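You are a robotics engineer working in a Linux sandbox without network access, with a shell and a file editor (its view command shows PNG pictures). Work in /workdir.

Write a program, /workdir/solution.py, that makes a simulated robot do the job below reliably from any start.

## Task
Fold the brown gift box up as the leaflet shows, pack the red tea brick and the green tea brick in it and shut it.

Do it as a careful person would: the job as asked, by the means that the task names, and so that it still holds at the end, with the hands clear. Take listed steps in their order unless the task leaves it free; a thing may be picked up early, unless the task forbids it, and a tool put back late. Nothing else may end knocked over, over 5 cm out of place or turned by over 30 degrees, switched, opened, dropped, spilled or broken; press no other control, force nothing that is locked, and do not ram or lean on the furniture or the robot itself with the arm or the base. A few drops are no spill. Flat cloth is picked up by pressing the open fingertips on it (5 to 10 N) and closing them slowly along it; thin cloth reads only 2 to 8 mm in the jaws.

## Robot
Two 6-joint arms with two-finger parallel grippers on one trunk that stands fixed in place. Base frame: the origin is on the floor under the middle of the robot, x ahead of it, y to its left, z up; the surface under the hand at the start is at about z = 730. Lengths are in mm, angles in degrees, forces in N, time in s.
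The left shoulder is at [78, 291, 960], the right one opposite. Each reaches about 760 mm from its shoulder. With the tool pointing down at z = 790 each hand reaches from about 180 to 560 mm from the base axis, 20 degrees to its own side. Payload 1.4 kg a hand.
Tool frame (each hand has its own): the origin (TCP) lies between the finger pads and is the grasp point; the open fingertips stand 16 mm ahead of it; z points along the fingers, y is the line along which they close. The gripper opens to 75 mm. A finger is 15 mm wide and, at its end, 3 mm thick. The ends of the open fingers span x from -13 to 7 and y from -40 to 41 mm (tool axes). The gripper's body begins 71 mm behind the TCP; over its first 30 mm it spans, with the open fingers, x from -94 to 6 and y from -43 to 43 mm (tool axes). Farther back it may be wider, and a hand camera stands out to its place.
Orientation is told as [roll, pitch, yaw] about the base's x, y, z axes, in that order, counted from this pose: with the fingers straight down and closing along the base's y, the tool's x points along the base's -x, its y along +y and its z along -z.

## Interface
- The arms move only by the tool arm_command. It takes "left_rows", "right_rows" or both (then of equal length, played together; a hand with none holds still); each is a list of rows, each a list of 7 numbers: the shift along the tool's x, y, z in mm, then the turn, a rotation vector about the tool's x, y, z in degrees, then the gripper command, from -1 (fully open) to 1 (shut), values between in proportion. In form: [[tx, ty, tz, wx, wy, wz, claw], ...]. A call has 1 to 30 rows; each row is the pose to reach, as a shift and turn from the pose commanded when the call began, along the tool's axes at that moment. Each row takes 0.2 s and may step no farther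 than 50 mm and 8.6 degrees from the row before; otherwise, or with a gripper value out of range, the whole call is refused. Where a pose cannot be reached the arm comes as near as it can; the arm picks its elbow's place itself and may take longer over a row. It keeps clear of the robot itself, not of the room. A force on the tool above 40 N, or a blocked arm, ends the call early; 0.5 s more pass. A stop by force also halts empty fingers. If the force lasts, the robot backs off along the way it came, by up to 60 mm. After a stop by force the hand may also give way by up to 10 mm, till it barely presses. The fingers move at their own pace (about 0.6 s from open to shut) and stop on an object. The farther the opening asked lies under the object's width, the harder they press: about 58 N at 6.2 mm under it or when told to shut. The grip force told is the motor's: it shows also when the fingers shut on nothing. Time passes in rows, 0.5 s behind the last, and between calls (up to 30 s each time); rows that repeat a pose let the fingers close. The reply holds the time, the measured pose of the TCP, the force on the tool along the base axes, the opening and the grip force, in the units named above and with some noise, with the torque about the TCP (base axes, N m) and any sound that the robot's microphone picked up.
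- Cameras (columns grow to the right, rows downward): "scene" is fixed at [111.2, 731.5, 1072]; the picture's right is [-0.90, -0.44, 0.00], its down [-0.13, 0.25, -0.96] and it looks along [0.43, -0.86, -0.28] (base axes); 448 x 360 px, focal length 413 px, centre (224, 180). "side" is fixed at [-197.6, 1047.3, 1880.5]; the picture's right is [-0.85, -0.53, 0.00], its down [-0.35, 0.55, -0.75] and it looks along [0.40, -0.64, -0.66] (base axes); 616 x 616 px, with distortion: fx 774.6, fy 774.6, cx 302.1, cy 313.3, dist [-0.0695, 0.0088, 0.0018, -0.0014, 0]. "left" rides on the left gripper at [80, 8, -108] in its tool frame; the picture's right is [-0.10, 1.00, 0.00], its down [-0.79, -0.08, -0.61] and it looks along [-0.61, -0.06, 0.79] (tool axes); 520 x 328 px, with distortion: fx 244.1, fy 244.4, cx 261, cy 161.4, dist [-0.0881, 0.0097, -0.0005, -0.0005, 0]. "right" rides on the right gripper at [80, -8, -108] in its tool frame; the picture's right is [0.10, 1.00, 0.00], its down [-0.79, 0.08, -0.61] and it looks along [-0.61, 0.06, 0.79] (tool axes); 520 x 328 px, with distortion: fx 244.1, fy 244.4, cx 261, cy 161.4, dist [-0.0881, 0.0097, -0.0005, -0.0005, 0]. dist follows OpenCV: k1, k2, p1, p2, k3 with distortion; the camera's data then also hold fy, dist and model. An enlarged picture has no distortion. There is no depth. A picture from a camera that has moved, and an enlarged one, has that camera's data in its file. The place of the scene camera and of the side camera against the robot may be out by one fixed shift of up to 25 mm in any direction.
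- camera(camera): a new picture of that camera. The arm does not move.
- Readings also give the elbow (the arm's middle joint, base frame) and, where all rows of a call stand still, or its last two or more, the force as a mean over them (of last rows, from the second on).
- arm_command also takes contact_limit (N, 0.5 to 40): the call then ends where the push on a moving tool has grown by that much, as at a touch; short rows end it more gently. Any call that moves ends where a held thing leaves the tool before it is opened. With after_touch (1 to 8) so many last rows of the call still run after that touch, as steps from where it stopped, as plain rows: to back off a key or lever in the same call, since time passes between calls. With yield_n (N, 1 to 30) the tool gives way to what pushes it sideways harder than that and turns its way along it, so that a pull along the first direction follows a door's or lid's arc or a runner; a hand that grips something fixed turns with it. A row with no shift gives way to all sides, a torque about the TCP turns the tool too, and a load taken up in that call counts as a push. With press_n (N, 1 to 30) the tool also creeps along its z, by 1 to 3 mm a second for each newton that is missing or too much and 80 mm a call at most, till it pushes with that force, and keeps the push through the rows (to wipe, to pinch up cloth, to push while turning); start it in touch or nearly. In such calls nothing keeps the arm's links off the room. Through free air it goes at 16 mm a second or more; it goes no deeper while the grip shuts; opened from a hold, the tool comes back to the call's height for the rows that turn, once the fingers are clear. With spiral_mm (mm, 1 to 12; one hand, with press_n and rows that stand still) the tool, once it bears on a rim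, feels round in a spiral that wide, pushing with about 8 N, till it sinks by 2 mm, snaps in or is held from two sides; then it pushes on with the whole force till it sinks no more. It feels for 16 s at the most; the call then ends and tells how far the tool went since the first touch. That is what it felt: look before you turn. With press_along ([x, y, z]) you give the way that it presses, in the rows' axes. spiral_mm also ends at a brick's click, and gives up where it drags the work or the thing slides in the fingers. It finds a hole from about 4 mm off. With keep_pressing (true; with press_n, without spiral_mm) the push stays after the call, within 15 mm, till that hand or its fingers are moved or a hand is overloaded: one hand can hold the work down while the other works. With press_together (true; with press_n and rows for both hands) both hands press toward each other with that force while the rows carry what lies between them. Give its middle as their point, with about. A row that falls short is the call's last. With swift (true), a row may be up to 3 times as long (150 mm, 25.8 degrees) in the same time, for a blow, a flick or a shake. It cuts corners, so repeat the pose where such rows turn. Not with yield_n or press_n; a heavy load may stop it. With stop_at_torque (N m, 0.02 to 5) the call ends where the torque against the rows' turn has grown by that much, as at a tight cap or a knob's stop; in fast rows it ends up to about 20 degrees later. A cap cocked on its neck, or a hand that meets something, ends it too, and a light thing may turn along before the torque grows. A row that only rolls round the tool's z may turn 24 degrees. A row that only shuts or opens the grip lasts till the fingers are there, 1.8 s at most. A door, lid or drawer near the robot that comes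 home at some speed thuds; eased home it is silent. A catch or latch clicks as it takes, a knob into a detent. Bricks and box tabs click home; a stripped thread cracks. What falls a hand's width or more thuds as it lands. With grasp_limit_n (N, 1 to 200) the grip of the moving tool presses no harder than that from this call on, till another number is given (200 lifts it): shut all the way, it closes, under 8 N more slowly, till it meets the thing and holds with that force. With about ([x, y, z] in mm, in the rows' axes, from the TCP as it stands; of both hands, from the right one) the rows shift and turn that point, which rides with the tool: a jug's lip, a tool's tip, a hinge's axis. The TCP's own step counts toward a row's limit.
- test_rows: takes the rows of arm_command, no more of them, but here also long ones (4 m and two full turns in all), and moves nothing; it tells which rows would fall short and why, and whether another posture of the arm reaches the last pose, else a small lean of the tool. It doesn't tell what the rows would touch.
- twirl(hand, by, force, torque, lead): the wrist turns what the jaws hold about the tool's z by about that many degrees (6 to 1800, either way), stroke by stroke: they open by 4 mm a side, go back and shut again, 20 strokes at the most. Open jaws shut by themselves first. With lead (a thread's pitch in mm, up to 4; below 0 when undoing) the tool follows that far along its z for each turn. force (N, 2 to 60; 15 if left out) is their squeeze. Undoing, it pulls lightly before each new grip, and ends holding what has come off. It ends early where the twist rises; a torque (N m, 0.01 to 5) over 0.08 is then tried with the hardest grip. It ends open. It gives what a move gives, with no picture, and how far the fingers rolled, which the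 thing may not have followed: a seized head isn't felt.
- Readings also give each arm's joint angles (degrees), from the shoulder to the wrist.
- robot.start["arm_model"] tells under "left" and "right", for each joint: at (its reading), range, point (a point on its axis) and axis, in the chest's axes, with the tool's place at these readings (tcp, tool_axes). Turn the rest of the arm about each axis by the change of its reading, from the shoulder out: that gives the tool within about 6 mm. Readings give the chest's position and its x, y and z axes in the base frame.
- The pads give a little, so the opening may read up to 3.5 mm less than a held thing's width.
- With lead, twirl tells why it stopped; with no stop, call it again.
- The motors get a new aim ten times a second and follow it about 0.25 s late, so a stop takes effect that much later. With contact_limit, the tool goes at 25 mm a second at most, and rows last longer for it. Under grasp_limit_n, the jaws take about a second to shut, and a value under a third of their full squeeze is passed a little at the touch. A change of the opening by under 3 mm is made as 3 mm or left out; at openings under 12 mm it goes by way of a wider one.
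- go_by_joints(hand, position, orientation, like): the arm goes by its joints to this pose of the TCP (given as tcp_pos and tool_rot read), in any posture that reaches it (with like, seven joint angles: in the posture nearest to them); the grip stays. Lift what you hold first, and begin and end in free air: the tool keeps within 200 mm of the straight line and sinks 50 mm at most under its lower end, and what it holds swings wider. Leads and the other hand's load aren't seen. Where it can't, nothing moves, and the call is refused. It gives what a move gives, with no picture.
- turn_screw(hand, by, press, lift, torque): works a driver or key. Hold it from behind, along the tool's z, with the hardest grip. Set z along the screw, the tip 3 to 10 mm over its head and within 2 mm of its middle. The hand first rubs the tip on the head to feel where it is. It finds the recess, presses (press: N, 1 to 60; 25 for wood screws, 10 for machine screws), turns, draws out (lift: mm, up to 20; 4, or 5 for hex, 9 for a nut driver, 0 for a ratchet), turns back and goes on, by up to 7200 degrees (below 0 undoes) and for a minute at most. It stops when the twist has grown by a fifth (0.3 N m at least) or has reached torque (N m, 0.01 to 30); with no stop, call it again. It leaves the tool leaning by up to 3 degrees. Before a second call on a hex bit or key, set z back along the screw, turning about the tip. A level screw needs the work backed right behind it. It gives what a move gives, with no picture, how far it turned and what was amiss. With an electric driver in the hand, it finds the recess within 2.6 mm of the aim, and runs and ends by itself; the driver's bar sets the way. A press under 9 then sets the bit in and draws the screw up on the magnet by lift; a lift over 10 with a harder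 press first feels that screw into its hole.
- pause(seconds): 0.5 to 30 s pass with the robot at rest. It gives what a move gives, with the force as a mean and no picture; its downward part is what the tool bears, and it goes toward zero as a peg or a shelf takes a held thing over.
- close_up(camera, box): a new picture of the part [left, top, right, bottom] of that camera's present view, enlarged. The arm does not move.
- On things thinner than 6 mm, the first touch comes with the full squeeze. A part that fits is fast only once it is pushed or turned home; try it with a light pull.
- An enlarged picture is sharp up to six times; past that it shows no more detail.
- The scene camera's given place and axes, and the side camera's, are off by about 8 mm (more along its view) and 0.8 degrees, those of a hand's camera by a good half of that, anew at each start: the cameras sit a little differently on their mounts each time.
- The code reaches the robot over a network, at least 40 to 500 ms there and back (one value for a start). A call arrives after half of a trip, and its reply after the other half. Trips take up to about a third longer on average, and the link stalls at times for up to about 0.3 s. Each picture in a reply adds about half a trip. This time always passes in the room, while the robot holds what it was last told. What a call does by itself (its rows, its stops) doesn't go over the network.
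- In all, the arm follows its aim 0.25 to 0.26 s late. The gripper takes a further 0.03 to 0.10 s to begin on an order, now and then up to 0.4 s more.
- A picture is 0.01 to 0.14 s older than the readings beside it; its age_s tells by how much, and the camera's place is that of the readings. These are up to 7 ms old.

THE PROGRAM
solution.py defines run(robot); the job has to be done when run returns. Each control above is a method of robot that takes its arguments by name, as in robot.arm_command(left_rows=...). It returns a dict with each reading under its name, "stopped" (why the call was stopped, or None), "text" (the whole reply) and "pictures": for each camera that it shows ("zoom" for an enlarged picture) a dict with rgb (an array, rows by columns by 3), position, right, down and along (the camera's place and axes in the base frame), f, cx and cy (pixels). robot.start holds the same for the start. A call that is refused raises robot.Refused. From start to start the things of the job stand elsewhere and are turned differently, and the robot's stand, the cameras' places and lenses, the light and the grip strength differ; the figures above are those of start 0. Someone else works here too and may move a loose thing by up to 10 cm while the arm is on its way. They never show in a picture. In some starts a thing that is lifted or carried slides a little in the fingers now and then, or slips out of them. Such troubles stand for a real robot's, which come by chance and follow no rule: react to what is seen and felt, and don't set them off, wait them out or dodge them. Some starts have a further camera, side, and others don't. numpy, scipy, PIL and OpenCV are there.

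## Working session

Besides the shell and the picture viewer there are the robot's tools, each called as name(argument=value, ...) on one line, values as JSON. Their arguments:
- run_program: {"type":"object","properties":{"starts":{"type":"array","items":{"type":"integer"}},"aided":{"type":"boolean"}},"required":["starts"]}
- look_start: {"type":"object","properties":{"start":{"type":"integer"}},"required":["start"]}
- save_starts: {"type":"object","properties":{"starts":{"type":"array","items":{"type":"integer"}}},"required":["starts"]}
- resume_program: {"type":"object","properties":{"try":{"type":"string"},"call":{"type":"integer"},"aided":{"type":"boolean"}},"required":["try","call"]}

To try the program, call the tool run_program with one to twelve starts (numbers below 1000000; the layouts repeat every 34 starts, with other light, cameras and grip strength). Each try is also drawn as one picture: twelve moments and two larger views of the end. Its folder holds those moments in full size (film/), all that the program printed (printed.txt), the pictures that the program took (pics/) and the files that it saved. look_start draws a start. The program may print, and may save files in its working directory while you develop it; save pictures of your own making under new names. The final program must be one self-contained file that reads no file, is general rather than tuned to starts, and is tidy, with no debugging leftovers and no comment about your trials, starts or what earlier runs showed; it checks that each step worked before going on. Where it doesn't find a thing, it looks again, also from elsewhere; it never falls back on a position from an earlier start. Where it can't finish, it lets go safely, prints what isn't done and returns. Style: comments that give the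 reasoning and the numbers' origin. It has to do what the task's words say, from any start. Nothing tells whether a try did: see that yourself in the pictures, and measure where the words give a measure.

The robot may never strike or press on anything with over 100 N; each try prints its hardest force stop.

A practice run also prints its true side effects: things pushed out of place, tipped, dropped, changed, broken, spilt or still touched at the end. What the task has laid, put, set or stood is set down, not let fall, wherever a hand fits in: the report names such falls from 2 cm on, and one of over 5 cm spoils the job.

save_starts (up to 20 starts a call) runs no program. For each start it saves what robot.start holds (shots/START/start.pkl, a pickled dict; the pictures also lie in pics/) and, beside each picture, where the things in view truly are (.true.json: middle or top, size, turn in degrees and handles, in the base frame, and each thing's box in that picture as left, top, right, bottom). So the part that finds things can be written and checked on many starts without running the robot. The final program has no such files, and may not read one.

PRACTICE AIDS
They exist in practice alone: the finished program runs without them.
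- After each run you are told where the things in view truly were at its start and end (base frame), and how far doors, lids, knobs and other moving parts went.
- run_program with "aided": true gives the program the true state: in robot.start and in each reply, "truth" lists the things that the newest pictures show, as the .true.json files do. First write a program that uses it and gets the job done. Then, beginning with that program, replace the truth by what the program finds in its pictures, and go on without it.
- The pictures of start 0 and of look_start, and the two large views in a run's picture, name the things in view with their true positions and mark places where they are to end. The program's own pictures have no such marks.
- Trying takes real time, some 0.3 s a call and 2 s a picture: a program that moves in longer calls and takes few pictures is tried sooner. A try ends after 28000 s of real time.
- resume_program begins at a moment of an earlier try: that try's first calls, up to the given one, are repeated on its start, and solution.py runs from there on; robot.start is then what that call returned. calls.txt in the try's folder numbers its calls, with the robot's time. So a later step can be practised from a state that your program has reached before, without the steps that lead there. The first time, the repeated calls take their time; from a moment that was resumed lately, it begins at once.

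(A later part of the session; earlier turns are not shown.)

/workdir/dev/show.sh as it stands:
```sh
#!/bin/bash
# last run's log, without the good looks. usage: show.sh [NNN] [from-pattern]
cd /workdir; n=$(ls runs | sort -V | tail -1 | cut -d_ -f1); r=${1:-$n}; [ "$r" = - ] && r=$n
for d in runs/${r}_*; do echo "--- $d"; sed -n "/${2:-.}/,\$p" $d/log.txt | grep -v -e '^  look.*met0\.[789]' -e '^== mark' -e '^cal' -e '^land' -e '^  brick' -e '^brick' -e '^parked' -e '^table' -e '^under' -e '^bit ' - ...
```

run_program(starts=[5,0], aided=true)

```text
start 5: the program did not end by itself; ended at 23307 s after 11380 calls; force stops 3, the hardest at 40 N; side effects: none; picture: runs/029_start5/film.png
truly, at the start (base frame, mm): brown gift box middle [352.0, -46.0, 731.0], turned -94.0 degrees; red tea brick middle [380.0, 186.0, 741.0], turned -176.0 degrees; brown gift box inside top [354.0, -46.0, 733.0], turned -94.0 degrees; green tea brick middle [411.0, -259.0, 741.0], turned -85.0 degrees; brown gift box right front ear middle [258.0, -141.0, 731.0], turned to -0.0 degrees (shut 90.0, open 0.0); brown gift box right side middle [345.0, -147.0, 731.0], turned to 0.0 degrees (shut 90.0, open 0.0); brown gift box front wall middle [266.0, -40.0, 731.0], turned to -0.0 degrees (shut 90.0, open 0.0); brown gift box wall top middle [243.0, -39.0, 731.0], turned to -0.0 degrees (shut 90.0, open 0.0); brown gift box right back ear middle [430.0, -153.0, 731.0], turned to 0.0 degrees (shut 90.0, open 0.0); brown gift box inner wall middle [221.0, -37.0, 731.0], turned to 0.0 degrees (shut 90.0, open 0.0); brown gift box back wall middle [438.0, -52.0, 731.0], turned to -0.0 degrees (shut 90.0, open 0.0); brown gift box right lid wing middle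 [515.0, -149.0, 731.0], turned to 0.0 degrees (shut 90.0, open 0.0); brown gift box left front ear middle [272.0, 61.0, 731.0], turned to -0.0 degrees (shut 90.0, open 0.0); brown gift box left side middle [359.0, 55.0, 731.0], turned to 0.0 degrees (shut 90.0, open 0.0); brown gift box lid middle [519.0, -58.0, 731.0], turned to 0.0 degrees (shut 90.0, open 0.0); brown gift box left back ear middle [444.0, 48.0, 731.0], turned to 0.0 degrees (shut 90.0, open 0.0)
truly, at the end (base frame, mm): brown gift box middle [321.0, 43.0, 731.0], turned -91.0 degrees; red tea brick middle [401.0, 428.0, 741.0], turned -71.0 degrees; brown gift box inside top [322.0, 43.0, 733.0], turned -91.0 degrees; green tea brick middle [395.0, -432.0, 741.0], turned -111.0 degrees; brown gift box back wall middle [407.0, 41.0, 731.0], turned to 0.0 degrees (shut 90.0, open 0.0); brown gift box right side middle [318.0, -57.0, 740.0], turned to 25.9 degrees (shut 90.0, open 0.0); brown gift box left side middle [323.0, 139.0, 745.0], turned to 42.2 degrees (shut 90.0, open 0.0); brown gift box front wall middle [235.0, 45.0, 732.0], turned to 0.4 degrees (shut 90.0, open 0.0); brown gift box right back ear middle [404.0, -58.0, 740.0], turned to 0.5 degrees (shut 90.0, open 0.0); brown gift box left back ear middle [409.0, 136.0, 745.0], turned to 0.5 degrees (shut 90.0, open 0.0); brown gift box wall top middle [212.0, 45.0, 732.0], turned to -0.0 degrees (shut 90.0, open 0.0); brown gift box right front ear middle [231.0, -54.0, 740.0], turned to 0.4 degrees (shut 90.0, open 0.0); brown gift box left front ear middle [236.0, 141.0, 745.0], turned to 0.1 degrees (shut 90.0, open 0.0); brown gift box inner wall middle [189.0, 46.0, 732.0], turned to -0.0 degrees (shut 90.0, open 0.0); brown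 gift box lid middle [488.0, 39.0, 731.0], turned to -0.0 degrees (shut 90.0, open 0.0); brown gift box right lid wing middle [488.0, -53.0, 732.0], turned to 0.2 degrees (shut 90.0, open 0.0)
truly, parts that move: brown gift box right front ear turns from 90 (shut) to 0 (open) degrees: -0 at the start, -0 to 1.1 on the way, 0.4 at the end; brown gift box right side turns from 90 (shut) to 0 (open) degrees: 0 at the start, 0 to 59.9 on the way, 25.9 at the end; brown gift box front wall turns from 90 (shut) to 0 (open) degrees: -0 at the start, -0 to 1.1 on the way, 0.4 at the end; brown gift box wall top turns from 90 (shut) to 0 (open) degrees: -0 at the start, -0 to -0 on the way, -0 at the end; brown gift box right back ear turns from 90 (shut) to 0 (open) degrees: 0 at the start, 0 to 0.9 on the way, 0.5 at the end; brown gift box inner wall turns from 90 (shut) to 0 (open) degrees: 0 at the start, 0 to 0 on the way, -0 at the end; brown gift box back wall turns from 90 (shut) to 0 (open) degrees: -0 at the start, -0 to 2.3 on the way, 0 at the end; brown gift box right lid wing turns from 90 (shut) to 0 (open) degrees: 0 at the start, 0 to 0.2 on the way, 0.2 at the end

start 0: the program ran to its end; ended at 620 s after 254 calls; force stops 0; side effects: none; picture: runs/029_start0/film.png
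truly, at the start (base frame, mm): brown gift box middle [387.0, 59.0, 731.0], turned -91.0 degrees; red tea brick middle [427.0, 240.0, 741.0], turned -72.0 degrees; brown gift box inside top [389.0, 59.0, 733.0], turned -91.0 degrees; green tea brick middle [433.0, -203.0, 741.0], turned 52.0 degrees; brown gift box right front ear middle [298.0, -41.0, 731.0], turned to -0.0 degrees (shut 90.0, open 0.0); brown gift box right side middle [385.0, -43.0, 731.0], turned to 0.0 degrees (shut 90.0, open 0.0); brown gift box front wall middle [301.0, 60.0, 731.0], turned to -0.0 degrees (shut 90.0, open 0.0); brown gift box wall top middle [278.0, 61.0, 731.0], turned to -0.0 degrees (shut 90.0, open 0.0); brown gift box right back ear middle [471.0, -44.0, 731.0], turned to 0.0 degrees (shut 90.0, open 0.0); brown gift box inner wall middle [255.0, 61.0, 731.0], turned to 0.0 degrees (shut 90.0, open 0.0); brown gift box left front ear middle [301.0, 161.0, 731.0], turned to -0.0 degrees (shut 90.0, open 0.0); brown gift box back wall middle [473.0, 57.0, 731.0], turned to -0.0 degrees (shut 90.0, open 0.0); brown gift box left side middle [389.0, 160.0, 731.0], turned to 0.0 degrees (shut 90.0, open 0.0); brown gift box right lid wing middle [555.0, -36.0, 731.0], turned to 0.0 degrees (shut 90.0, open 0.0); brown gift box lid middle [554.0, 55.0, 731.0], turned to 0.0 degrees (shut 90.0, open 0.0); brown gift box left back ear middle [474.0, 158.0, 731.0], turned to 0.0 degrees (shut 90.0, open 0.0)
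truly, at the end (base frame, mm): brown gift box middle [424.0, 98.0, 731.0], turned -178.0 degrees; red tea brick middle [400.0, 428.0, 741.0], turned -70.0 degrees; brown gift box inside top [424.0, 97.0, 733.0], turned -178.0 degrees; green tea brick middle [401.0, -427.0, 741.0], turned 69.0 degrees; brown gift box inner wall middle [421.0, 171.0, 777.0], turned to 70.0 degrees (shut 90.0, open 0.0); brown gift box wall top middle [421.0, 189.0, 766.0], turned to 33.5 degrees (shut 90.0, open 0.0); brown gift box front wall middle [421.0, 177.0, 747.0], turned to 52.7 degrees (shut 90.0, open 0.0); brown gift box back wall middle [426.0, 12.0, 732.0], turned to 0.0 degrees (shut 90.0, open 0.0); brown gift box right back ear middle [339.0, 11.0, 751.0], turned to -11.6 degrees (shut 90.0, open 0.0); brown gift box right side middle [341.0, 96.0, 751.0], turned to 87.2 degrees (shut 90.0, open 0.0); brown gift box left front ear middle [480.0, 166.0, 752.0], turned to 84.5 degrees (shut 90.0, open 0.0); brown gift box right front ear middle [363.0, 162.0, 752.0], turned to 84.7 degrees (shut 90.0, open 0.0); brown gift box left side middle [506.0, 101.0, 751.0], turned to 86.9 degrees (shut 90.0, open 0.0); brown gift box left back ear middle [513.0, 16.0, 751.0], turned to -10.8 degrees (shut 90.0, open 0.0); brown gift box lid middle [429.0, -69.0, 732.0], turned to -0.0 degrees (shut 90.0, open 0.0); brown gift box right lid wing middle [338.0, -74.0, 732.0], turned to 0.2 degrees (shut 90.0, open 0.0)
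truly, parts that move: brown gift box right front ear turns from 90 (shut) to 0 (open) degrees: -0 at the start, -27.9 to 139.4 on the way, 84.7 at the end; brown gift box right side turns from 90 (shut) to 0 (open) degrees: 0 at the start, 0 to 146.1 on the way, 87.2 at the end; brown gift box front wall turns from 90 (shut) to 0 (open) degrees: -0 at the start, -0.4 to 92.2 on the way, 52.7 at the end; brown gift box wall top turns from 90 (shut) to 0 (open) degrees: -0 at the start, -0 to 60.2 on the way, 33.5 at the end; brown gift box right back ear turns from 90 (shut) to 0 (open) degrees: 0 at the start, -27.9 to 0.8 on the way, -11.6 at the end; brown gift box inner wall turns from 90 (shut) to 0 (open) degrees: 0 at the start, 0 to 119.2 on the way, 70 at the end; brown gift box left front ear turns from 90 (shut) to 0 (open) degrees: -0 at the start, -26.8 to 139.6 on the way, 84.5 at the end; brown gift box back wall turns from 90 (shut) to 0 (open) degrees: -0 at the start, -1.6 to 1.9 on the way, 0 at the end
```

```bash
cd /workdir; bash dev/show.sh
```

```text
--- runs/029_start0
WORK left side left 15
rolled c33 l:F[3 3 26] w47.2 g14 B[387 59]-1 LS=17 [8.8 1.6]
pinch top c34 l:F[1 -3 19] w3.1 g0 B[387 62]-2 LS=16 [-0.4 3.3]
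pinched c36 l:F[1 -1 -1] w58.0 g0 B[386 63]-2 False
swung c47 l:F[-1 0 4] w1.9 g58 B[381 65]-3 tilt1 RFE=1 FW=1 LS=123
bitten c50 l:F[1 0 -1] w29.8 g0 B[383 72]-1 LS=70
over c60 l:F[2 -3 23] w32.2 g3 B[383 72]0 LFE=-16 LS=142 LBE=-16 in55 w32 [49.5 -0.4]
held c61 l:F[2 -2 22] w31.9 g1 B[382 73]0 LFE=-18 LBE=-18
squeezed c64 l:F[1 0 -1] w74.5 g0 B[381 66]0 LFE=-5 LS=85 LBE=-5
over c73 l:F[2 -3 24] w37.0 g2 B[381 67]0 FW=1 LFE=-24 LS=145 LBE=-24 in59 w37 [57.0 -0.6]
held c74 l:F[2 -2 24] w37.0 g2 B[381 67]0 LFE=-27 LBE=-27
squeezed c77 l:F[0 -1 -1] w74.8 g0 B[381 66]0 LFE=-11 LS=87 LBE=-11
move left 21 [424 80] -60
moved c85 l:F[0 0 -1] w30.0 g0 B[420 87]-59
WORK right side left 10
rolled c94 l:F[2 -2 24] w48.4 g9 B[420 87]-59 RS=19 [10.5 0.9]
pinch top c95 l:F[3 1 18] w34.2 g12 B[422 89]-59 RS=38 [1.5 1.0]
pinched c97 l:F[2 1 0] w58.6 g0 B[422 89]-59 RS=14 True
swung c108 l:F[-2 -1 1] w1.9 g44 B[425 89]-58 tilt2 RS=119 RBE=-1 BW=2 LS=86
bitten c111 l:F[0 0 -2] w29.8 g0 B[412 91]-59 RS=67 BW=0
  CHEAT box [423 77 -59]
over c122 l:F[2 2 19] w31.9 g3 B[411 90]-59 RFE=-15 RS=141 RBE=-15 in53 w31 [48.8 -4.6]
held c123 l:F[2 1 18] w31.9 g2 B[411 91]-59
squeezed c126 l:F[0 0 0] w75.0 g0 B[414 93]-59 RFE=1 RS=84 RBE=1
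over c136 l:F[2 2 21] w36.4 g3 B[414 93]-59 RFE=-18 RS=143 RBE=-18 in59 w37 [54.4 -3.4]
held c137 l:F[2 2 21] w36.3 g1 B[414 93]-59 RFE=-22 RS=144 RBE=-22
squeezed c140 l:F[2 0 0] w75.0 g0 B[416 94]-59 RFE=-8 RS=86 RBE=-8
over c149 l:F[2 3 23] w36.9 g2 B[415 94]-59 RFE=-26 RS=145 RBE=-26 in59 w37 [56.5 -3.1]
held c150 l:F[2 2 22] w36.8 g1 B[415 94]-59 RFE=-28 RBE=-28
squeezed c153 l:F[0 1 -1] w74.7 g0 B[416 95]-59 RFE=-12 RS=87 RBE=-12
WORK left front ear left 13
ear start c163 l:F[-1 0 1] w2.1 g58 r:F[2 2 22] B[416 95]-59 LFE=-5 LS=89
ear far c164 l:F[-2 -1 7] w2.1 g58 r:F[1 1 22] B[416 95]-59 LFE=140 BW=-2 LS=88 LID=1 [-3.8 -3.6 2.9]
ear done c170 l:F[0 0 -1] w24.1 g0 r:F[1 0 0] B[416 95]-59 LFE=81 BW=0 LS=87 LID=0
move left 21 [424 80] -90
  CHEAT box [425 80 -89]
moved c179 l:F[-1 0 -1] w30.0 g0 B[426 95]-88
WORK right front ear left 12
  look left c188 met0.64 box[423.7 82.8 -88.2] err[-0.7 -7.1 0.2 0.4 2.5 2.7]
ear start c190 l:F[0 -1 1] w2.1 g58 r:F[2 1 25] B[426 95]-88 RFE=-7 RS=89
ear far c191 l:F[0 2 2] w2.1 g58 r:F[2 1 24] B[426 95]-88 RFE=139 [0.8 -1.1 -0.2]
ear done c197 l:F[1 0 -1] w24.1 g0 r:F[1 0 -2] B[426 95]-88 RFE=81 RS=87
WORK inner wall left 15
rolled c207 l:F[-1 1 27] w39.9 g16 B[426 96]-88 FW=0 WT=5 IW=10 [4.5 2.1]
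pinch top c208 l:F[4 2 26] w37.9 g14 B[426 96]-88 IW=37 [4.7 3.0]
pinched c210 l:F[0 1 -1] w51.4 g0 B[425 98]-88 WT=0 IW=15 True
WORK front wall left 15
  CHEAT box [424 84 -89]
ploughed c221 l:F[-4 2 -1] w36.1 g1 r:F[2 2 19] B[425 98]-88 IW=16
raised c222 l:F[-2 1 1] w36.1 g0 r:F[2 1 19] B[424 98]-88 RFE=88 RS=84 FW=79 WT=6 IW=22 LFE=88 LS=84
front up c225 l:F[0 1 0] w36.0 g0 r:F[0 0 -1] B[424 98]-88 RFE=82 FW=41 WT=1 IW=17 LFE=82
WORK tabs left 14
pushed c235 l:F[-1 0 -3] w43.9 g0 r:F[4 1 20] B[424 99]-88 RFE=87 RS=83 FW=75 WT=2 IW=18 LFE=87 LS=83
turn40 c236 l:F[-4 0 3] w43.8 g0 r:F[3 -1 20] B[424 99]-88 RFE=96 FW=91 WT=11 IW=29 LFE=96 [15.1 65.0] [-25.0 47.5]
turn75 c238 l:F[-4 -1 6] w43.9 g0 r:F[5 1 20] B[424 99]-88 RFE=106 FW=92 WT=50 IW=36 LFE=105 [27.0 49.2] [-12.9 31.1]
turn110 c240 l:F[-13 2 27] w37.6 g0 r:F[4 1 20] B[424 99]-88 WT=54 IW=44 [28.4 41.8] [-6.4 27.5]
  # 242 ['stopped in row 6 (left hand): the held thing left the tool; 
turn145 c243 l:F[1 1 3] w23.8 g1 r:F[6 0 24] B[424 99]-88 RFE=89 RS=85 FW=88 WT=56 IW=97 LFE=89 LS=85 [24.1 19.9] [0.6 16.3]
  # 245 ['stopped in row 6 (left hand): the held thing left the tool; 
turn180 c246 l:F[0 -1 6] w9.3 g5 r:F[5 0 25] B[424 99]-88 RFE=90 RS=87 FW=91 WT=60 IW=119 LFE=90 LS=87 [9.6 15.1] [0.3 15.0]
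squeezed c248 l:F[0 -2 6] w8.2 g56 r:F[6 0 25] B[424 99]-88
dragged c249 l:F[1 0 15] w8.2 g56 r:F[6 1 25] B[424 99]-88
opened c251 l:F[1 1 0] w60.1 g0 r:F[6 1 25] B[424 99]-88 RFE=85 FW=53 WT=34 IW=70 LFE=84
rolled c254 l:F[1 0 -1] w60.1 g0 r:F[-1 2 -1] B[424 98]-88
--- runs/029_start5
WORK right side right 13
rolled c32 r:F[1 -3 22] w47.3 g12 B[352 -47]-4 RS=18 [8.3 0.4]
pinch top c33 r:F[-1 2 12] B[352 -52]-4 RS=4 [1.7 0.3]
pinched c35 r:F[1 1 -1] w58.1 g0 B[352 -53]-4 False
swung c45 r:F[-1 -2 0] B[353 -48]-4
bitten c48 r:F[0 0 0] w29.9 g0 B[353 -48]-4
over c58 r:F[4 -3 25] w22.8 g31 B[351 -27]-3 RFE=1 RS=41 FW=1 RBE=1 LBE=1 in30 w17 [13.3 5.3]
held c59 r:F[3 -3 25] w22.4 g28 B[350 -26]-3
  # 60 ['stopped in row 2 (right hand): the force on the tool passed its limit at 40 N 
  CHEAT box [352 -42 356]
squeezed c62 r:F[2 0 -1] w23.5 g0 B[348 -27]-3 RS=19
  # 72 ['stopped in row 2 (right hand): the force on the tool passed its limit at 40 N 
over c72 r:F[4 -5 19] w59.2 g0 B[349 -15]-4 RS=21 in32 w18 [15.1 -0.0]
held c73 r:F[3 -3 11] w59.5 g0 B[348 -14]-3
  CHEAT box [347 -21 358]
squeezed c76 r:F[1 2 -1] w74.8 g0 B[343 28]-2 RS=17
over c87 r:F[2 -4 26] w22.8 g25 B[340 60]-2 RS=60 in31 w18 [29.7 5.7]
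held c88 r:F[2 -4 26] w22.8 g25 B[340 61]-2
  CHEAT box [343 34 359]
squeezed c91 r:F[1 1 0] w74.5 g0 B[343 80]-3 RS=26
WORK left side left 15
rolled c100 l:F[3 3 27] w47.3 g12 B[342 80]-3 LS=18 [8.5 4.0]
pinch top c101 l:F[2 -1 22] w35.4 g14 B[342 78]-3 LS=38 [1.2 7.6]
pinched c103 l:F[1 -1 0] w58.8 g0 B[342 78]-3 LS=15 True
swung c113 l:F[0 -2 8] w2.0 g51 B[334 80]-6 LS=126
  # 115 ["left hand out of reach, approached as far as the arm can: row 1 (row 1: the arm can't take that pose from this posture; short by 0
bitten c116 l:F[0 0 -1] w29.9 g0 B[334 87]-2 LS=70
over c126 l:F[2 -2 26] w34.0 g0 B[330 105]-4 LS=56 in56 w33 [56.8 2.2]
held c127 l:F[2 -1 26] w34.0 g0 B[330 105]-4
squeezed c130 l:F[0 0 -2] w74.8 g0 B[330 103]-4
over c141 l:F[1 0 27] w25.2 g0 B[332 93]-1 LS=28 LLW=1 in46 w26 [49.5 2.5]
held c142 l:F[1 0 26] w25.2 g0 B[332 93]-1
  CHEAT box [335 106 358]
squeezed c145 l:F[0 0 -2] w75.1 g0 B[334 86]-1
  # 155 ['stopped in row 2 (left hand): the force on the tool passed its limit at 40 N 
over c155 l:F[3 4 10] w66.0 g0 B[331 68]1 RFE=0 RS=27 LS=36 in34 w19 [23.8 1.9]
held c156 l:F[1 3 9] w66.0 g0 B[331 67]1
  CHEAT box [338 91 360]
squeezed c159 l:F[0 0 -1] w74.5 g0 B[320 44]-2 LS=42
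move left 21 [407 80] -60
  CHEAT box [407 77 -59]
moved c167 l:F[-1 0 -1] w29.9 g0 B[320 44]-2
move left 21 [407 80] -60
  CHEAT box [408 79 -59]
moved c175 l:F[-1 0 -1] w29.9 g0 B[320 44]-2
move left 21 [407 80] -60
  CHEAT box [407 76 -59]
moved c183 l:F[0 -1 0] w29.9 g0 B[320 44]-2
move left 21 [407 80] -60
  CHEAT box [409 79 -59]
moved c191 l:F[0 0 -1] w29.9 g0 B[320 44]-2
move left 21 [407 80] -60
  CHEAT box [407 77 -59]
moved c199 l:F[0 0 -1] w29.9 g0 B[320 44]-2
move left 21 [407 80] -60
  CHEAT box [408 76 -59]
moved c207 l:F[0 -1 -1] w29.9 g0 B[320 44]-2
move left 21 [407 80] -60
  CHEAT box [407 77 -59]
moved c215 l:F[0 0 -1] w29.9 g0 B[320 44]-2
move left 21 [407 80] -60
  CHEAT box [407 76 -59]
moved c223 l:F[1 -1 -1] w29.9 g0 B[320 44]-2
move left 21 [407 80] -60
  CHEAT box [407 76 -59]
moved c231 l:F[1 0 0] w29.9 g0 B[320 44]-2
move left 21 [407 80] -60
  CHEAT box [407 76 -59]
moved c239 l:F[1 1 -2] w29.9 g0 B[320 44]-2
move left 21 [407 80] -60
  CHEAT box [410 76 -59]
moved c247 l:F[0 0 -1] w29.9 g0 B[320 44]-2
move left 21 [407 80] -60
  CHEAT box [407 75 -59]
moved c255 l:F[0 -1 -1] w29.9 g0 B[320 44]-2
move left 21 [407 80] -60
  CHEAT box [406 78 -59]
moved c263 l:F[0 0 -1] w29.9 g0 B[320 44]-2
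move left 21 [407 80] -60
  CHEAT box [407 78 -59]
moved c271 l:F[0 0 -2] w29.9 g0 B[320 44]-2
move left 21 [407 80] -60
  CHEAT box [407 78 -59]
moved c279 l:F[0 0 -1] w29.9 g0 B[320 44]-2
move left 21 [407 80] -60
  CHEAT box [407 77 -59]
moved c287 l:F[-1 0 -1] w29.9 g0 B[320 44]-2
move left 21 [407 80] -60
  CHEAT box [407 80 -59]
moved c295 l:F[1 -1 -1] w29.9 g0 B[320 44]-2
move left 21 [407 80] -60
  CHEAT box [408 78 -59]
moved c303 l:F[0 1 -1] w29.9 g0 B[320 44]-2
move left 21 [407 80] -60
  CHEAT box [409 78 -59]
moved c311 l:F[0 1 -1] w29.9 g0 B[320 44]-2
move left 21 [407 80] -60
  CHEAT box [407 80 -59]
moved c319 l:F[0 0 0] w29.9 g0 B[320 44]-2
move left 21 [407 80] -60
  CHEAT box [407 78 -59]
moved c327 l:F[0 -1 0] w29.9 g0 B[320 44]-2
move left 21 [407 80] -60
  CHEAT box [409 75 -59]
moved c335 l:F[0 0 -2] w29.9 g0 B[320 44]-2
move left 21 [407 80] -60
  CHEAT box [408 78 -59]
moved c343 l:F[0 0 -1] w29.9 g0 B[320 44]-2
move left 21 [407 80] -60
  CHEAT box [408 76 -59]
moved c351 l:F[1 0 -1] w29.9 g0 B[320 44]-2
move left 21 [407 80] -60
  CHEAT box [407 77 -59]
moved c359 l:F[-1 1 -2] w29.9 g0 B[320 44]-2
move left 21 [407 80] -60
  CHEAT box [407 78 -59]
moved c367 l:F[0 0 0] w29.9 g0 B[320 44]-2
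move left 21 [407 80] -60
  CHEAT box [409 75 -59]
moved c375 l:F[1 0 -1] w29.9 g0 B[320 44]-2
move left 21 [407 80] -60
  CHEAT box [409 79 -59]
moved c383 l:F[1 0 -1] w29.9 g0 B[320 44]-2
move left 21 [407 80] -60
  CHEAT box [408 76 -59]
moved c391 l:F[0 0 -2] w29.9 g0 B[320 44]-2
move left 21 [407 80] -60
  CHEAT box [407 77 -59]
moved c399 l:F[0 0 -1] w29.9 g0 B[320 44]-2
move left 21 [407 80] -60
  CHEAT box [408 79 -59]
moved c407 l:F[0 -1 -1] w29.9 g0 B[320 44]-2
move left 21 [407 80] -60
  CHEAT box [409 76 -59]
moved c415 l:F[1 0 0] w29.9 g0 B[320 44]-2
move left 21 [407 80] -60
  CHEAT box [406 77 -59]
moved c423 l:F[1 0 -1] w29.9 g0 B[320 44]-2
move left 21 [407 80] -60
  CHEAT box [406 77 -59]
moved c431 l:F[0 -1 -1] w29.9 g0 B[320 44]-2
move left 21 [407 80] -60
  CHEAT box [407 79 -59]
moved c439 l:F[1 0 -1] w29.9 g0 B[320 44]-2
move left 21 [407 80] -60
  CHEAT box [408 76 -59]
moved c447 l:F[1 0 -1] w29.9 g0 B[320 44]-2
move left 21 [407 80] -60
  CHEAT box [407 78 -59]
moved c455 l:F[0 -1 -2] w29.9 g0 B[320 44]-2
move left 21 [407 80] -60
  CHEAT box [406 76 -59]
moved c463 l:F[1 0 -2] w29.9 g0 B[320 44]-2
move left 21 [407 80] -60
  CHEAT box [408 76 -59]
moved c471 l:F[0 1 -2] w29.9 g0 B[320 44]-2
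move left 21 [407 80] -60
  CHEAT box [409 80 -59]
moved c479 l:F[0 -1 -1] w29.9 g0 B[320 44]-2
move left 21 [407 80] -60
  CHEAT box [406 78 -59]
moved c487 l:F[0 0 -1] w29.9 g0 B[320 44]-2
move left 21 [407 80] -60
  CHEAT box [407 77 -59]
moved c495 l:F[0 0 -2] w29.9 g0 B[320 44]-2
move left 21 [407 80] -60
  CHEAT box [406 78 -59]
moved c503 l:F[0 0 -1] w29.9 g0 B[320 44]-2
move left 21 [407 80] -60
  CHEAT box [406 76 -59]
moved c511 l:F[0 1 0] w29.9 g0 B[320 44]-2
move left 21 [407 80] -60
  CHEAT box [407 77 -59]
moved c519 l:F[0 0 -1] w29.9 g0 B[320 44]-2
move left 21 [407 80] -60
  CHEAT box [407 76 -59]
moved c527 l:F[1 0 0] w29.9 g0 B[320 44]-2
move left 21 [407 80] -60
  CHEAT box [406 78 -59]
moved c535 l:F[0 0 -1] w29.9 g0 B[320 44]-2
move left 21 [407 80] -60
  CHEAT box [406 78 -59]
moved c543 l:F[0 0 0] w29.9 g0 B[320 44]-2
move left 21 [407 80] -60
  CHEAT box [406 76 -59]
moved c551 l:F[0 0 0] w29.9 g0 B[320 44]-2
move left 21 [407 80] -60
  CHEAT box [408 77 -59]
moved c559 l:F[-1 0 -1] w29.9 g0 B[320 44]-2
move left 21 [407 80] -60
  CHEAT box [407 77 -59]
moved c567 l:F[0 0 -2] w29.9 g0 B[320 44]-2
move left 21 [407 80] -60
  CHEAT box [407 77 -59]
moved c575 l:F[0 0 -1] w29.9 g0 B[320 44]-2
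move left 21 [407 80] -60
  CHEAT box [406 77 -59]
moved c583 l:F[1 0 -1] w29.9 g0 B[320 44]-2
move left 21 [407 80] -60
  CHEAT box [407 77 -59]
moved c591 l:F[0 0 0] w29.9 g0 B[320 44]-2
move left 21 [407 80] -60
  CHEAT box [408 77 -59]
moved c599 l:F[0 1 0] w29.9 g0 B[320 44]-2
move left 21 [407 80] -60
  CHEAT box [407 77 -59]
moved c607 l:F[0 -1 -1] w29.9 g0 B[320 44]-2
move left 21 [407 80] -60
  CHEAT box [408 80 -59]
moved c615 l:F[0 0 0] w29.9 g0 B[320 44]-2
move left 21 [407 80] -60
  CHEAT box [407 76 -59]
moved c623 l:F[0 1 -2] w29.9 g0 B[320 44]-2
move left 21 [407 80] -60
  CHEAT box [408 75 -59]
moved c631 l:F[0 1 -1] w29.9 g0 B[320 44]-2
move left 21 [407 80] -60
  CHEAT box [406 78 -59]
moved c639 l:F[1 0 -1] w29.9 g0 B[320 44]-2
move left 21 [407 80] -60
  CHEAT box [407 78 -59]
moved c647 l:F[0 2 -1] w29.9 g0 B[320 44]-2
move left 21 [407 80] -60
  CHEAT box [408 76 -59]
moved c655 l:F[1 0 -1] w29.9 g0 B[320 44]-2
move left 21 [407 80] -60
  CHEAT box [407 77 -59]
moved c663 l:F[0 0 -1] w29.9 g0 B[320 44]-2
move left 21 [407 80] -60
  CHEAT box [407 77 -59]
moved c671 l:F[0 0 -1] w29.9 g0 B[320 43]-2
move left 21 [407 80] -60
  CHEAT box [408 76 -59]
moved c679 l:F[1 0 -1] w29.9 g0 B[320 43]-2
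move left 21 [407 80] -60
  CHEAT box [408 76 -59]
moved c687 l:F[0 -1 -2] w29.9 g0 B[320 43]-2
move left 21 [407 80] -60
  CHEAT box [406 78 -59]
moved c695 l:F[0 0 -1] w29.9 g0 B[320 43]-2
move left 21 [407 80] -60
  CHEAT box [407 77 -59]
moved c703 l:F[1 -2 -1] w29.9 g0 B[320 43]-2
move left 21 [407 80] -60
  CHEAT box [407 79 -59]
moved c711 l:F[0 1 -1] w29.9 g0 B[320 43]-2
move left 21 [407 80] -60
  CHEAT box [407 76 -59]
moved c719 l:F[0 0 -1] w29.9 g0 B[320 43]-2
move left 21 [407 80] -60
  CHEAT box [407 78 -59]
moved c727 l:F[1 0 -1] w29.9 g0 B[320 43]-2
move left 21 [407 80] -60
  CHEAT box [407 76 -59]
moved c735 l:F[0 0 -1] w29.9 g0 B[320 43]-2
move left 21 [407 80] -60
  CHEAT box [406 77 -59]
moved c743 l:F[0 0 -2] w29.9 g0 B[320 43]-2
move left 21 [407 80] -60
  CHEAT box [407 75 -59]
moved c751 l:F[1 1 0] w29.9 g0 B[320 43]-2
move left 21 [407 80] -60
  CHEAT box [408 78 -59]
moved c759 l:F[0 0 -2] w29.9 g0 B[320 43]-2
move left 21 [407 80] -60
  CHEAT box [407 77 -59]
moved c767 l:F[0 0 -3] w29.9 g0 B[320 43]-2
move left 21 [407 80] -60
  CHEAT box [407 77 -59]
moved c775 l:F[1 0 -1] w29.9 g0 B[320 43]-2
move left 21 [407 80] -60
  CHEAT box [406 76 -59]
moved c783 l:F[1 -1 -1] w29.9 g0 B[320 43]-2
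move left 21 [407 80] -60
  CHEAT box [407 76 -59]
moved c791 l:F[0 0 -1] w29.9 g0 B[320 43]-2
move left 21 [407 80] -60
  CHEAT box [407 78 -59]
moved c799 l:F[1 0 -1] w29.9 g0 B[320 43]-2
move left 21 [407 80] -60
  CHEAT box [407 78 -59]
moved c807 l:F[0 -1 0] w29.9 g0 B[320 43]-2
move left 21 [407 80] -60
  CHEAT box [407 77 -59]
moved c815 l:F[0 1 0] w29.9 g0 B[320 43]-2
move left 21 [407 80] -60
  CHEAT box [407 77 -59]
moved c823 l:F[0 -1 -1] w29.9 g0 B[320 43]-2
move left 21 [407 80] -60
  CHEAT box [407 78 -59]
moved c831 l:F[0 0 0] w29.9 g0 B[320 43]-2
move left 21 [407 80] -60
  CHEAT box [407 78 -59]
moved c839 l:F[1 0 -2] w29.9 g0 B[320 43]-2
move left 21 [407 80] -60
  CHEAT box [406 78 -59]
moved c847 l:F[1 -1 -1] w29.9 g0 B[320 43]-2
move left 21 [407 80] -60
  CHEAT box [406 78 -59]
moved c855 l:F[0 -1 -1] w29.9 g0 B[320 43]-2
move left 21 [407 80] -60
  CHEAT box [407 79 -59]
moved c863 l:F[0 0 -1] w29.9 g0 B[320 43]-2
move left 21 [407 80] -60
  CHEAT box [406 76 -59]
moved c871 l:F[1 0 -2] w29.9 g0 B[320 43]-2
move left 21 [407 80] -60
  CHEAT box [406 79 -59]
moved c879 l:F[0 1 -1] w29.9 g0 B[320 43]-2
move left 21 [407 80] -60
  CHEAT box [408 77 -59]
moved c887 l:F[0 0 -1] w29.9 g0 B[320 43]-2
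< truncated lines 379-3851 >
...CHEAT box [406 80 -59]
moved c10151 l:F[1 0 0] w29.9 g0 B[321 43]-1
move left 21 [407 80] -60
  CHEAT box [407 79 -59]
moved c10159 l:F[0 -1 -2] w29.9 g0 B[321 43]-1
move left 21 [407 80] -60
  CHEAT box [406 82 -59]
moved c10167 l:F[-1 0 -1] w29.9 g0 B[321 43]-1
move left 21 [407 80] -60
  CHEAT box [405 77 -59]
moved c10175 l:F[0 1 -1] w29.9 g0 B[321 43]-1
move left 21 [407 80] -60
  CHEAT box [409 79 -59]
moved c10183 l:F[-1 0 -1] w29.9 g0 B[321 43]-1
move left 21 [407 80] -60
  CHEAT box [406 79 -59]
moved c10191 l:F[0 0 -1] w29.9 g0 B[321 43]-1
move left 21 [407 80] -60
  CHEAT box [404 78 -59]
moved c10199 l:F[0 0 0] w29.9 g0 B[321 43]-1
move left 21 [407 80] -60
  CHEAT box [406 79 -59]
moved c10207 l:F[0 0 -1] w29.9 g0 B[321 43]-1
move left 21 [407 80] -60
  CHEAT box [407 78 -59]
moved c10215 l:F[-1 0 -1] w29.9 g0 B[321 43]-1
move left 21 [407 80] -60
  CHEAT box [407 79 -59]
moved c10223 l:F[0 1 -1] w29.9 g0 B[321 43]-1
move left 21 [407 80] -60
  CHEAT box [405 78 -59]
moved c10231 l:F[0 0 -1] w29.9 g0 B[321 43]-1
move left 21 [407 80] -60
  CHEAT box [406 78 -59]
moved c10239 l:F[1 -1 -2] w29.9 g0 B[321 43]-1
move left 21 [407 80] -60
  CHEAT box [406 78 -59]
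moved c10247 l:F[1 0 -2] w29.9 g0 B[321 43]-1
move left 21 [407 80] -60
  CHEAT box [405 78 -59]
moved c10255 l:F[0 0 -1] w29.9 g0 B[321 43]-1
move left 21 [407 80] -60
  CHEAT box [405 79 -59]
moved c10263 l:F[1 1 0] w29.9 g0 B[321 43]-1
move left 21 [407 80] -60
  CHEAT box [405 79 -59]
moved c10271 l:F[0 -1 -1] w29.9 g0 B[321 43]-1
move left 21 [407 80] -60
  CHEAT box [406 78 -59]
moved c10279 l:F[0 0 -2] w29.9 g0 B[321 43]-1
move left 21 [407 80] -60
  CHEAT box [406 78 -59]
moved c10287 l:F[1 0 -1] w29.9 g0 B[321 43]-1
move left 21 [407 80] -60
  CHEAT box [407 79 -59]
moved c10295 l:F[1 0 -1] w29.9 g0 B[321 43]-1
move left 21 [407 80] -60
  CHEAT box [406 79 -59]
moved c10303 l:F[1 -1 0] w29.9 g0 B[321 43]-1
move left 21 [407 80] -60
  CHEAT box [406 79 -59]
moved c10311 l:F[0 0 -1] w29.9 g0 B[321 43]-1
move left 21 [407 80] -60
  CHEAT box [406 76 -59]
moved c10319 l:F[1 1 -1] w29.9 g0 B[321 43]-1
move left 21 [407 80] -60
  CHEAT box [406 78 -59]
moved c10327 l:F[0 0 -1] w29.9 g0 B[321 43]-1
move left 21 [407 80] -60
  CHEAT box [407 79 -59]
moved c10335 l:F[0 -1 -1] w29.9 g0 B[321 43]-1
move left 21 [407 80] -60
  CHEAT box [406 79 -59]
moved c10343 l:F[1 -2 -1] w29.9 g0 B[321 43]-1
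move left 21 [407 80] -60
  CHEAT box [407 79 -59]
moved c10351 l:F[0 -1 0] w29.9 g0 B[321 43]-1
move left 21 [407 80] -60
  CHEAT box [405 79 -59]
moved c10359 l:F[-1 0 -1] w29.9 g0 B[321 43]-1
move left 21 [407 80] -60
  CHEAT box [406 79 -59]
moved c10367 l:F[0 1 -1] w29.9 g0 B[321 43]-1
move left 21 [407 80] -60
  CHEAT box [405 78 -59]
moved c10375 l:F[1 0 -1] w29.9 g0 B[321 43]-1
move left 21 [407 80] -60
  CHEAT box [406 79 -59]
moved c10383 l:F[0 0 -1] w29.9 g0 B[321 43]-1
move left 21 [407 80] -60
  CHEAT box [406 81 -59]
moved c10391 l:F[0 0 0] w29.9 g0 B[321 43]-1
move left 21 [407 80] -60
  CHEAT box [405 77 -59]
moved c10399 l:F[0 0 0] w29.9 g0 B[321 43]-1
move left 21 [407 80] -60
  CHEAT box [405 78 -59]
moved c10407 l:F[0 0 0] w29.9 g0 B[321 43]-1
move left 21 [407 80] -60
  CHEAT box [406 80 -59]
moved c10415 l:F[0 1 -1] w29.9 g0 B[321 43]-1
move left 21 [407 80] -60
  CHEAT box [406 81 -59]
moved c10423 l:F[-1 0 -1] w29.9 g0 B[321 43]-1
move left 21 [407 80] -60
  CHEAT box [406 79 -59]
moved c10431 l:F[1 -1 0] w29.9 g0 B[321 43]-1
move left 21 [407 80] -60
  CHEAT box [406 80 -59]
moved c10439 l:F[0 -1 -1] w29.9 g0 B[321 43]-1
move left 21 [407 80] -60
  CHEAT box [406 78 -59]
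moved c10447 l:F[1 -1 -1] w29.9 g0 B[321 43]-1
move left 21 [407 80] -60
  CHEAT box [406 78 -59]
moved c10455 l:F[1 0 -1] w29.9 g0 B[321 43]-1
move left 21 [407 80] -60
  CHEAT box [405 79 -59]
moved c10463 l:F[0 0 -2] w29.9 g0 B[321 43]-1
move left 21 [407 80] -60
  CHEAT box [406 79 -59]
moved c10471 l:F[1 -1 -1] w29.9 g0 B[321 43]-1
move left 21 [407 80] -60
  CHEAT box [405 78 -59]
moved c10479 l:F[0 1 -1] w29.9 g0 B[321 43]-1
move left 21 [407 80] -60
  CHEAT box [406 79 -59]
moved c10487 l:F[0 0 -1] w29.9 g0 B[321 43]-1
move left 21 [407 80] -60
  CHEAT box [406 79 -59]
moved c10495 l:F[1 0 -1] w29.9 g0 B[321 43]-1
move left 21 [407 80] -60
  CHEAT box [406 78 -59]
moved c10503 l:F[0 0 0] w29.9 g0 B[321 43]-1
move left 21 [407 80] -60
  CHEAT box [406 81 -59]
moved c10511 l:F[0 0 0] w29.9 g0 B[321 43]-1
move left 21 [407 80] -60
  CHEAT box [408 79 -59]
moved c10519 l:F[0 0 -1] w29.9 g0 B[321 43]-1
move left 21 [407 80] -60
  CHEAT box [405 80 -59]
moved c10527 l:F[0 0 0] w29.9 g0 B[321 43]-1
move left 21 [407 80] -60
  CHEAT box [406 78 -59]
moved c10535 l:F[0 0 -2] w29.9 g0 B[321 43]-1
move left 21 [407 80] -60
  CHEAT box [406 78 -59]
moved c10543 l:F[0 -1 -1] w29.9 g0 B[321 43]-1
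move left 21 [407 80] -60
  CHEAT box [406 79 -59]
moved c10551 l:F[1 -1 0] w29.9 g0 B[321 43]-1
move left 21 [407 80] -60
  CHEAT box [406 78 -59]
moved c10559 l:F[-1 1 0] w29.9 g0 B[321 43]-1
move left 21 [407 80] -60
  CHEAT box [406 78 -59]
moved c10567 l:F[0 0 -2] w29.9 g0 B[321 43]-1
move left 21 [407 80] -60
  CHEAT box [407 79 -59]
moved c10575 l:F[0 0 -1] w29.9 g0 B[321 43]-1
move left 21 [407 80] -60
  CHEAT box [405 79 -59]
moved c10583 l:F[1 0 0] w29.9 g0 B[321 43]-1
move left 21 [407 80] -60
  CHEAT box [406 78 -59]
moved c10591 l:F[-1 -1 -1] w29.9 g0 B[321 43]-1
move left 21 [407 80] -60
  CHEAT box [408 78 -59]
moved c10599 l:F[1 0 -2] w29.9 g0 B[321 43]-1
move left 21 [407 80] -60
  CHEAT box [404 78 -59]
moved c10607 l:F[0 1 -2] w29.9 g0 B[321 43]-1
move left 21 [407 80] -60
  CHEAT box [406 80 -59]
moved c10615 l:F[-1 0 -1] w29.9 g0 B[321 43]-1
move left 21 [407 80] -60
  CHEAT box [406 80 -59]
moved c10623 l:F[0 0 -1] w29.9 g0 B[321 43]-1
move left 21 [407 80] -60
  CHEAT box [407 79 -59]
moved c10631 l:F[-1 0 -1] w29.9 g0 B[321 43]-1
move left 21 [407 80] -60
  CHEAT box [404 78 -59]
moved c10639 l:F[0 1 0] w29.9 g0 B[321 43]-1
move left 21 [407 80] -60
  CHEAT box [406 79 -59]
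moved c10647 l:F[-1 0 -2] w29.9 g0 B[321 43]-1
move left 21 [407 80] -60
  CHEAT box [405 79 -59]
moved c10655 l:F[0 -1 -1] w29.9 g0 B[321 43]-1
move left 21 [407 80] -60
  CHEAT box [404 78 -59]
moved c10663 l:F[1 1 -1] w29.9 g0 B[321 43]-1
move left 21 [407 80] -60
  CHEAT box [404 78 -59]
moved c10671 l:F[0 -1 0] w29.9 g0 B[321 43]-1
move left 21 [407 80] -60
  CHEAT box [406 79 -59]
moved c10679 l:F[1 0 -2] w29.9 g0 B[321 43]-1
move left 21 [407 80] -60
  CHEAT box [405 80 -59]
moved c10687 l:F[1 -1 -1] w29.9 g0 B[321 43]-1
move left 21 [407 80] -60
  CHEAT box [405 78 -59]
moved c10695 l:F[0 1 0] w29.9 g0 B[321 43]-1
move left 21 [407 80] -60
  CHEAT box [406 78 -59]
moved c10703 l:F[0 0 -2] w29.9 g0 B[321 43]-1
move left 21 [407 80] -60
  CHEAT box [406 78 -59]
moved c10711 l:F[1 0 -1] w29.9 g0 B[321 43]-1
move left 21 [407 80] -60
  CHEAT box [405 79 -59]
moved c10719 l:F[0 1 -1] w29.9 g0 B[321 43]-1
move left 21 [407 80] -60
  CHEAT box [405 79 -59]
moved c10727 l:F[0 0 -1] w29.9 g0 B[321 43]-1
move left 21 [407 80] -60
  CHEAT box [406 79 -59]
moved c10735 l:F[1 -1 0] w29.9 g0 B[321 43]-1
move left 21 [407 80] -60
  CHEAT box [406 80 -59]
moved c10743 l:F[1 -1 -1] w29.9 g0 B[321 43]-1
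move left 21 [407 80] -60
  CHEAT box [406 77 -59]
moved c10751 l:F[1 0 0] w29.9 g0 B[321 43]-1
move left 21 [407 80] -60
  CHEAT box [405 80 -59]
moved c10759 l:F[0 -1 0] w29.9 g0 B[321 43]-1
move left 21 [407 80] -60
  CHEAT box [405 78 -59]
moved c10767 l:F[1 -1 -1] w29.9 g0 B[321 43]-1
move left 21 [407 80] -60
  CHEAT box [406 78 -59]
moved c10775 l:F[0 0 -1] w29.9 g0 B[321 43]-1
move left 21 [407 80] -60
  CHEAT box [407 80 -59]
moved c10783 l:F[0 0 0] w29.9 g0 B[321 43]-1
move left 21 [407 80] -60
  CHEAT box [405 79 -59]
moved c10791 l:F[1 0 -1] w29.9 g0 B[321 43]-1
move left 21 [407 80] -60
  CHEAT box [404 77 -59]
moved c10799 l:F[-1 0 -1] w29.9 g0 B[321 43]-1
move left 21 [407 80] -60
  CHEAT box [405 79 -59]
moved c10807 l:F[0 0 0] w29.9 g0 B[321 43]-1
move left 21 [407 80] -60
  CHEAT box [406 78 -59]
moved c10815 l:F[1 0 0] w29.9 g0 B[321 43]-1
move left 21 [407 80] -60
  CHEAT box [406 80 -59]
moved c10823 l:F[1 -2 0] w29.9 g0 B[321 43]-1
move left 21 [407 80] -60
  CHEAT box [405 78 -59]
moved c10831 l:F[-1 0 -2] w29.9 g0 B[321 43]-1
move left 21 [407 80] -60
  CHEAT box [404 81 -59]
moved c10839 l:F[0 0 -2] w29.9 g0 B[321 43]-1
move left 21 [407 80] -60
  CHEAT box [404 78 -59]
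moved c10847 l:F[0 0 -1] w29.9 g0 B[321 43]-1
move left 21 [407 80] -60
  CHEAT box [406 79 -59]
moved c10855 l:F[1 0 -1] w29.9 g0 B[321 43]-1
move left 21 [407 80] -60
  CHEAT box [405 78 -59]
moved c10863 l:F[0 0 0] w29.9 g0 B[321 43]-1
move left 21 [407 80] -60
  CHEAT box [405 78 -59]
moved c10871 l:F[0 -1 -1] w29.9 g0 B[321 43]-1
move left 21 [407 80] -60
  CHEAT box [404 78 -59]
moved c10879 l:F[0 1 -2] w29.9 g0 B[321 43]-1
move left 21 [407 80] -60
  CHEAT box [406 77 -59]
moved c10887 l:F[0 0 -1] w29.9 g0 B[321 43]-1
move left 21 [407 80] -60
  CHEAT box [404 79 -59]
moved c10895 l:F[0 0 -1] w29.9 g0 B[321 43]-1
move left 21 [407 80] -60
  CHEAT box [405 79 -59]
moved c10903 l:F[1 -1 0] w29.9 g0 B[321 43]-1
move left 21 [407 80] -60
  CHEAT box [406 77 -59]
moved c10911 l:F[-1 -1 -1] w29.9 g0 B[321 43]-1
move left 21 [407 80] -60
  CHEAT box [405 78 -59]
moved c10919 l:F[1 0 0] w29.9 g0 B[321 43]-1
move left 21 [407 80] -60
  CHEAT box [406 80 -59]
moved c10927 l:F[1 0 -1] w29.9 g0 B[321 43]-1
move left 21 [407 80] -60
  CHEAT box [405 78 -59]
moved c10935 l:F[0 0 -1] w29.9 g0 B[321 43]-1
move left 21 [407 80] -60
  CHEAT box [405 78 -59]
moved c10943 l:F[0 1 -1] w29.9 g0 B[321 43]-1
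move left 21 [407 80] -60
  CHEAT box [405 78 -59]
moved c10951 l:F[0 0 -1] w29.9 g0 B[321 43]-1
move left 21 [407 80] -60
  CHEAT box [406 78 -59]
moved c10959 l:F[0 0 -1] w29.9 g0 B[321 43]-1
move left 21 [407 80] -60
  CHEAT box [408 80 -59]
moved c10967 l:F[1 0 -1] w29.9 g0 B[321 43]-1
move left 21 [407 80] -60
  CHEAT box [405 79 -59]
moved c10975 l:F[0 1 -1] w29.9 g0 B[321 43]-1
move left 21 [407 80] -60
  CHEAT box [405 78 -59]
moved c10983 l:F[0 0 -1] w29.9 g0 B[321 43]-1
move left 21 [407 80] -60
  CHEAT box [405 79 -59]
moved c10991 l:F[0 -1 -2] w29.9 g0 B[321 43]-1
move left 21 [407 80] -60
  CHEAT box [405 79 -59]
moved c10999 l:F[0 0 -1] w29.9 g0 B[321 43]-1
move left 21 [407 80] -60
  CHEAT box [406 79 -59]
moved c11007 l:F[0 0 -1] w29.9 g0 B[321 43]-1
move left 21 [407 80] -60
  CHEAT box [406 78 -59]
moved c11015 l:F[0 0 -1] w29.9 g0 B[321 43]-1
move left 21 [407 80] -60
  CHEAT box [404 78 -59]
moved c11023 l:F[0 1 -1] w29.9 g0 B[321 43]-1
move left 21 [407 80] -60
  CHEAT box [405 78 -59]
moved c11031 l:F[0 1 -1] w29.9 g0 B[321 43]-1
move left 21 [407 80] -60
  CHEAT box [406 81 -59]
moved c11039 l:F[0 -1 -1] w29.9 g0 B[321 43]-1
move left 21 [407 80] -60
  CHEAT box [406 77 -59]
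moved c11047 l:F[1 1 0] w29.9 g0 B[321 43]-1
move left 21 [407 80] -60
  CHEAT box [407 78 -59]
moved c11055 l:F[1 0 -1] w29.9 g0 B[321 43]-1
move left 21 [407 80] -60
  CHEAT box [405 79 -59]
moved c11063 l:F[1 -1 -2] w29.9 g0 B[321 43]-1
move left 21 [407 80] -60
  CHEAT box [405 79 -59]
moved c11071 l:F[0 -1 -2] w29.9 g0 B[321 43]-1
move left 21 [407 80] -60
  CHEAT box [406 78 -59]
moved c11079 l:F[0 1 -1] w29.9 g0 B[321 43]-1
move left 21 [407 80] -60
  CHEAT box [406 79 -59]
moved c11087 l:F[1 -1 -1] w29.9 g0 B[321 43]-1
move left 21 [407 80] -60
  CHEAT box [405 79 -59]
moved c11095 l:F[0 0 -2] w29.9 g0 B[321 43]-1
move left 21 [407 80] -60
  CHEAT box [406 79 -59]
moved c11103 l:F[1 0 -1] w29.9 g0 B[321 43]-1
move left 21 [407 80] -60
  CHEAT box [407 78 -59]
moved c11111 l:F[0 -1 -1] w29.9 g0 B[321 43]-1
move left 21 [407 80] -60
  CHEAT box [406 80 -59]
moved c11119 l:F[0 0 -1] w29.9 g0 B[321 43]-1
move left 21 [407 80] -60
  CHEAT box [405 78 -59]
moved c11127 l:F[-1 0 -1] w29.9 g0 B[321 43]-1
move left 21 [407 80] -60
  CHEAT box [408 78 -59]
moved c11135 l:F[0 0 -1] w29.9 g0 B[321 43]-1
move left 21 [407 80] -60
  CHEAT box [404 79 -59]
moved c11143 l:F[1 -1 -2] w29.9 g0 B[321 43]-1
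move left 21 [407 80] -60
  CHEAT box [407 79 -59]
moved c11151 l:F[0 1 -1] w29.9 g0 B[321 43]-1
move left 21 [407 80] -60
  CHEAT box [405 79 -59]
moved c11159 l:F[0 0 0] w29.9 g0 B[321 43]-1
move left 21 [407 80] -60
  CHEAT box [405 79 -59]
moved c11167 l:F[0 0 -1] w29.9 g0 B[321 43]-1
move left 21 [407 80] -60
  CHEAT box [406 76 -59]
moved c11175 l:F[-1 0 0] w29.9 g0 B[321 43]-1
move left 21 [407 80] -60
  CHEAT box [407 79 -59]
moved c11183 l:F[1 0 -1] w29.9 g0 B[321 43]-1
move left 21 [407 80] -60
  CHEAT box [405 78 -59]
moved c11191 l:F[0 -1 -1] w29.9 g0 B[321 43]-1
move left 21 [407 80] -60
  CHEAT box [405 79 -59]
moved c11199 l:F[0 1 -1] w29.9 g0 B[321 43]-1
move left 21 [407 80] -60
  CHEAT box [405 78 -59]
moved c11207 l:F[0 -1 -1] w29.9 g0 B[321 43]-1
move left 21 [407 80] -60
  CHEAT box [404 78 -59]
moved c11215 l:F[0 0 -1] w29.9 g0 B[321 43]-1
move left 21 [407 80] -60
  CHEAT box [405 78 -59]
moved c11223 l:F[0 0 -1] w29.9 g0 B[321 43]-1
move left 21 [407 80] -60
  CHEAT box [407 82 -59]
moved c11231 l:F[0 0 -1] w29.9 g0 B[321 43]-1
move left 21 [407 80] -60
  CHEAT box [404 81 -59]
moved c11239 l:F[0 1 -1] w29.9 g0 B[321 43]-1
move left 21 [407 80] -60
  CHEAT box [404 78 -59]
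moved c11247 l:F[1 1 -1] w29.9 g0 B[321 43]-1
move left 21 [407 80] -60
  CHEAT box [405 78 -59]
moved c11255 l:F[0 0 0] w29.9 g0 B[321 43]-1
move left 21 [407 80] -60
  CHEAT box [406 78 -59]
moved c11263 l:F[1 -1 -2] w29.9 g0 B[321 43]-1
move left 21 [407 80] -60
  CHEAT box [407 77 -59]
moved c11271 l:F[1 1 -1] w29.9 g0 B[321 43]-1
move left 21 [407 80] -60
  CHEAT box [406 78 -59]
moved c11279 l:F[0 1 -1] w29.9 g0 B[321 43]-1
move left 21 [407 80] -60
  CHEAT box [406 78 -59]
moved c11287 l:F[0 0 -1] w29.9 g0 B[321 43]-1
move left 21 [407 80] -60
  CHEAT box [406 76 -59]
moved c11295 l:F[0 0 -1] w29.9 g0 B[321 43]-1
move left 21 [407 80] -60
  CHEAT box [406 79 -59]
moved c11303 l:F[0 0 -1] w29.9 g0 B[321 43]-1
move left 21 [407 80] -60
  CHEAT box [405 79 -59]
moved c11311 l:F[0 0 -1] w29.9 g0 B[321 43]-1
move left 21 [407 80] -60
  CHEAT box [405 78 -59]
moved c11319 l:F[0 0 -2] w29.9 g0 B[321 43]-1
move left 21 [407 80] -60
  CHEAT box [407 77 -59]
moved c11327 l:F[0 1 0] w29.9 g0 B[321 43]-1
move left 21 [407 80] -60
  CHEAT box [405 80 -59]
moved c11335 l:F[0 0 -1] w29.9 g0 B[321 43]-1
move left 21 [407 80] -60
  CHEAT box [405 79 -59]
moved c11343 l:F[0 -1 0] w29.9 g0 B[321 43]-1
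move left 21 [407 80] -60
  CHEAT box [405 78 -59]
moved c11351 l:F[1 -1 -1] w29.9 g0 B[321 43]-1
move left 21 [407 80] -60
  CHEAT box [406 79 -59]
moved c11359 l:F[0 -1 -1] w29.9 g0 B[321 43]-1
move left 21 [407 80] -60
  CHEAT box [404 78 -59]
moved c11367 l:F[0 1 -1] w29.9 g0 B[321 43]-1
move left 21 [407 80] -60
  CHEAT box [405 79 -59]
moved c11375 l:F[0 0 0] w29.9 g0 B[321 43]-1
move left 21 [407 80] -60
```

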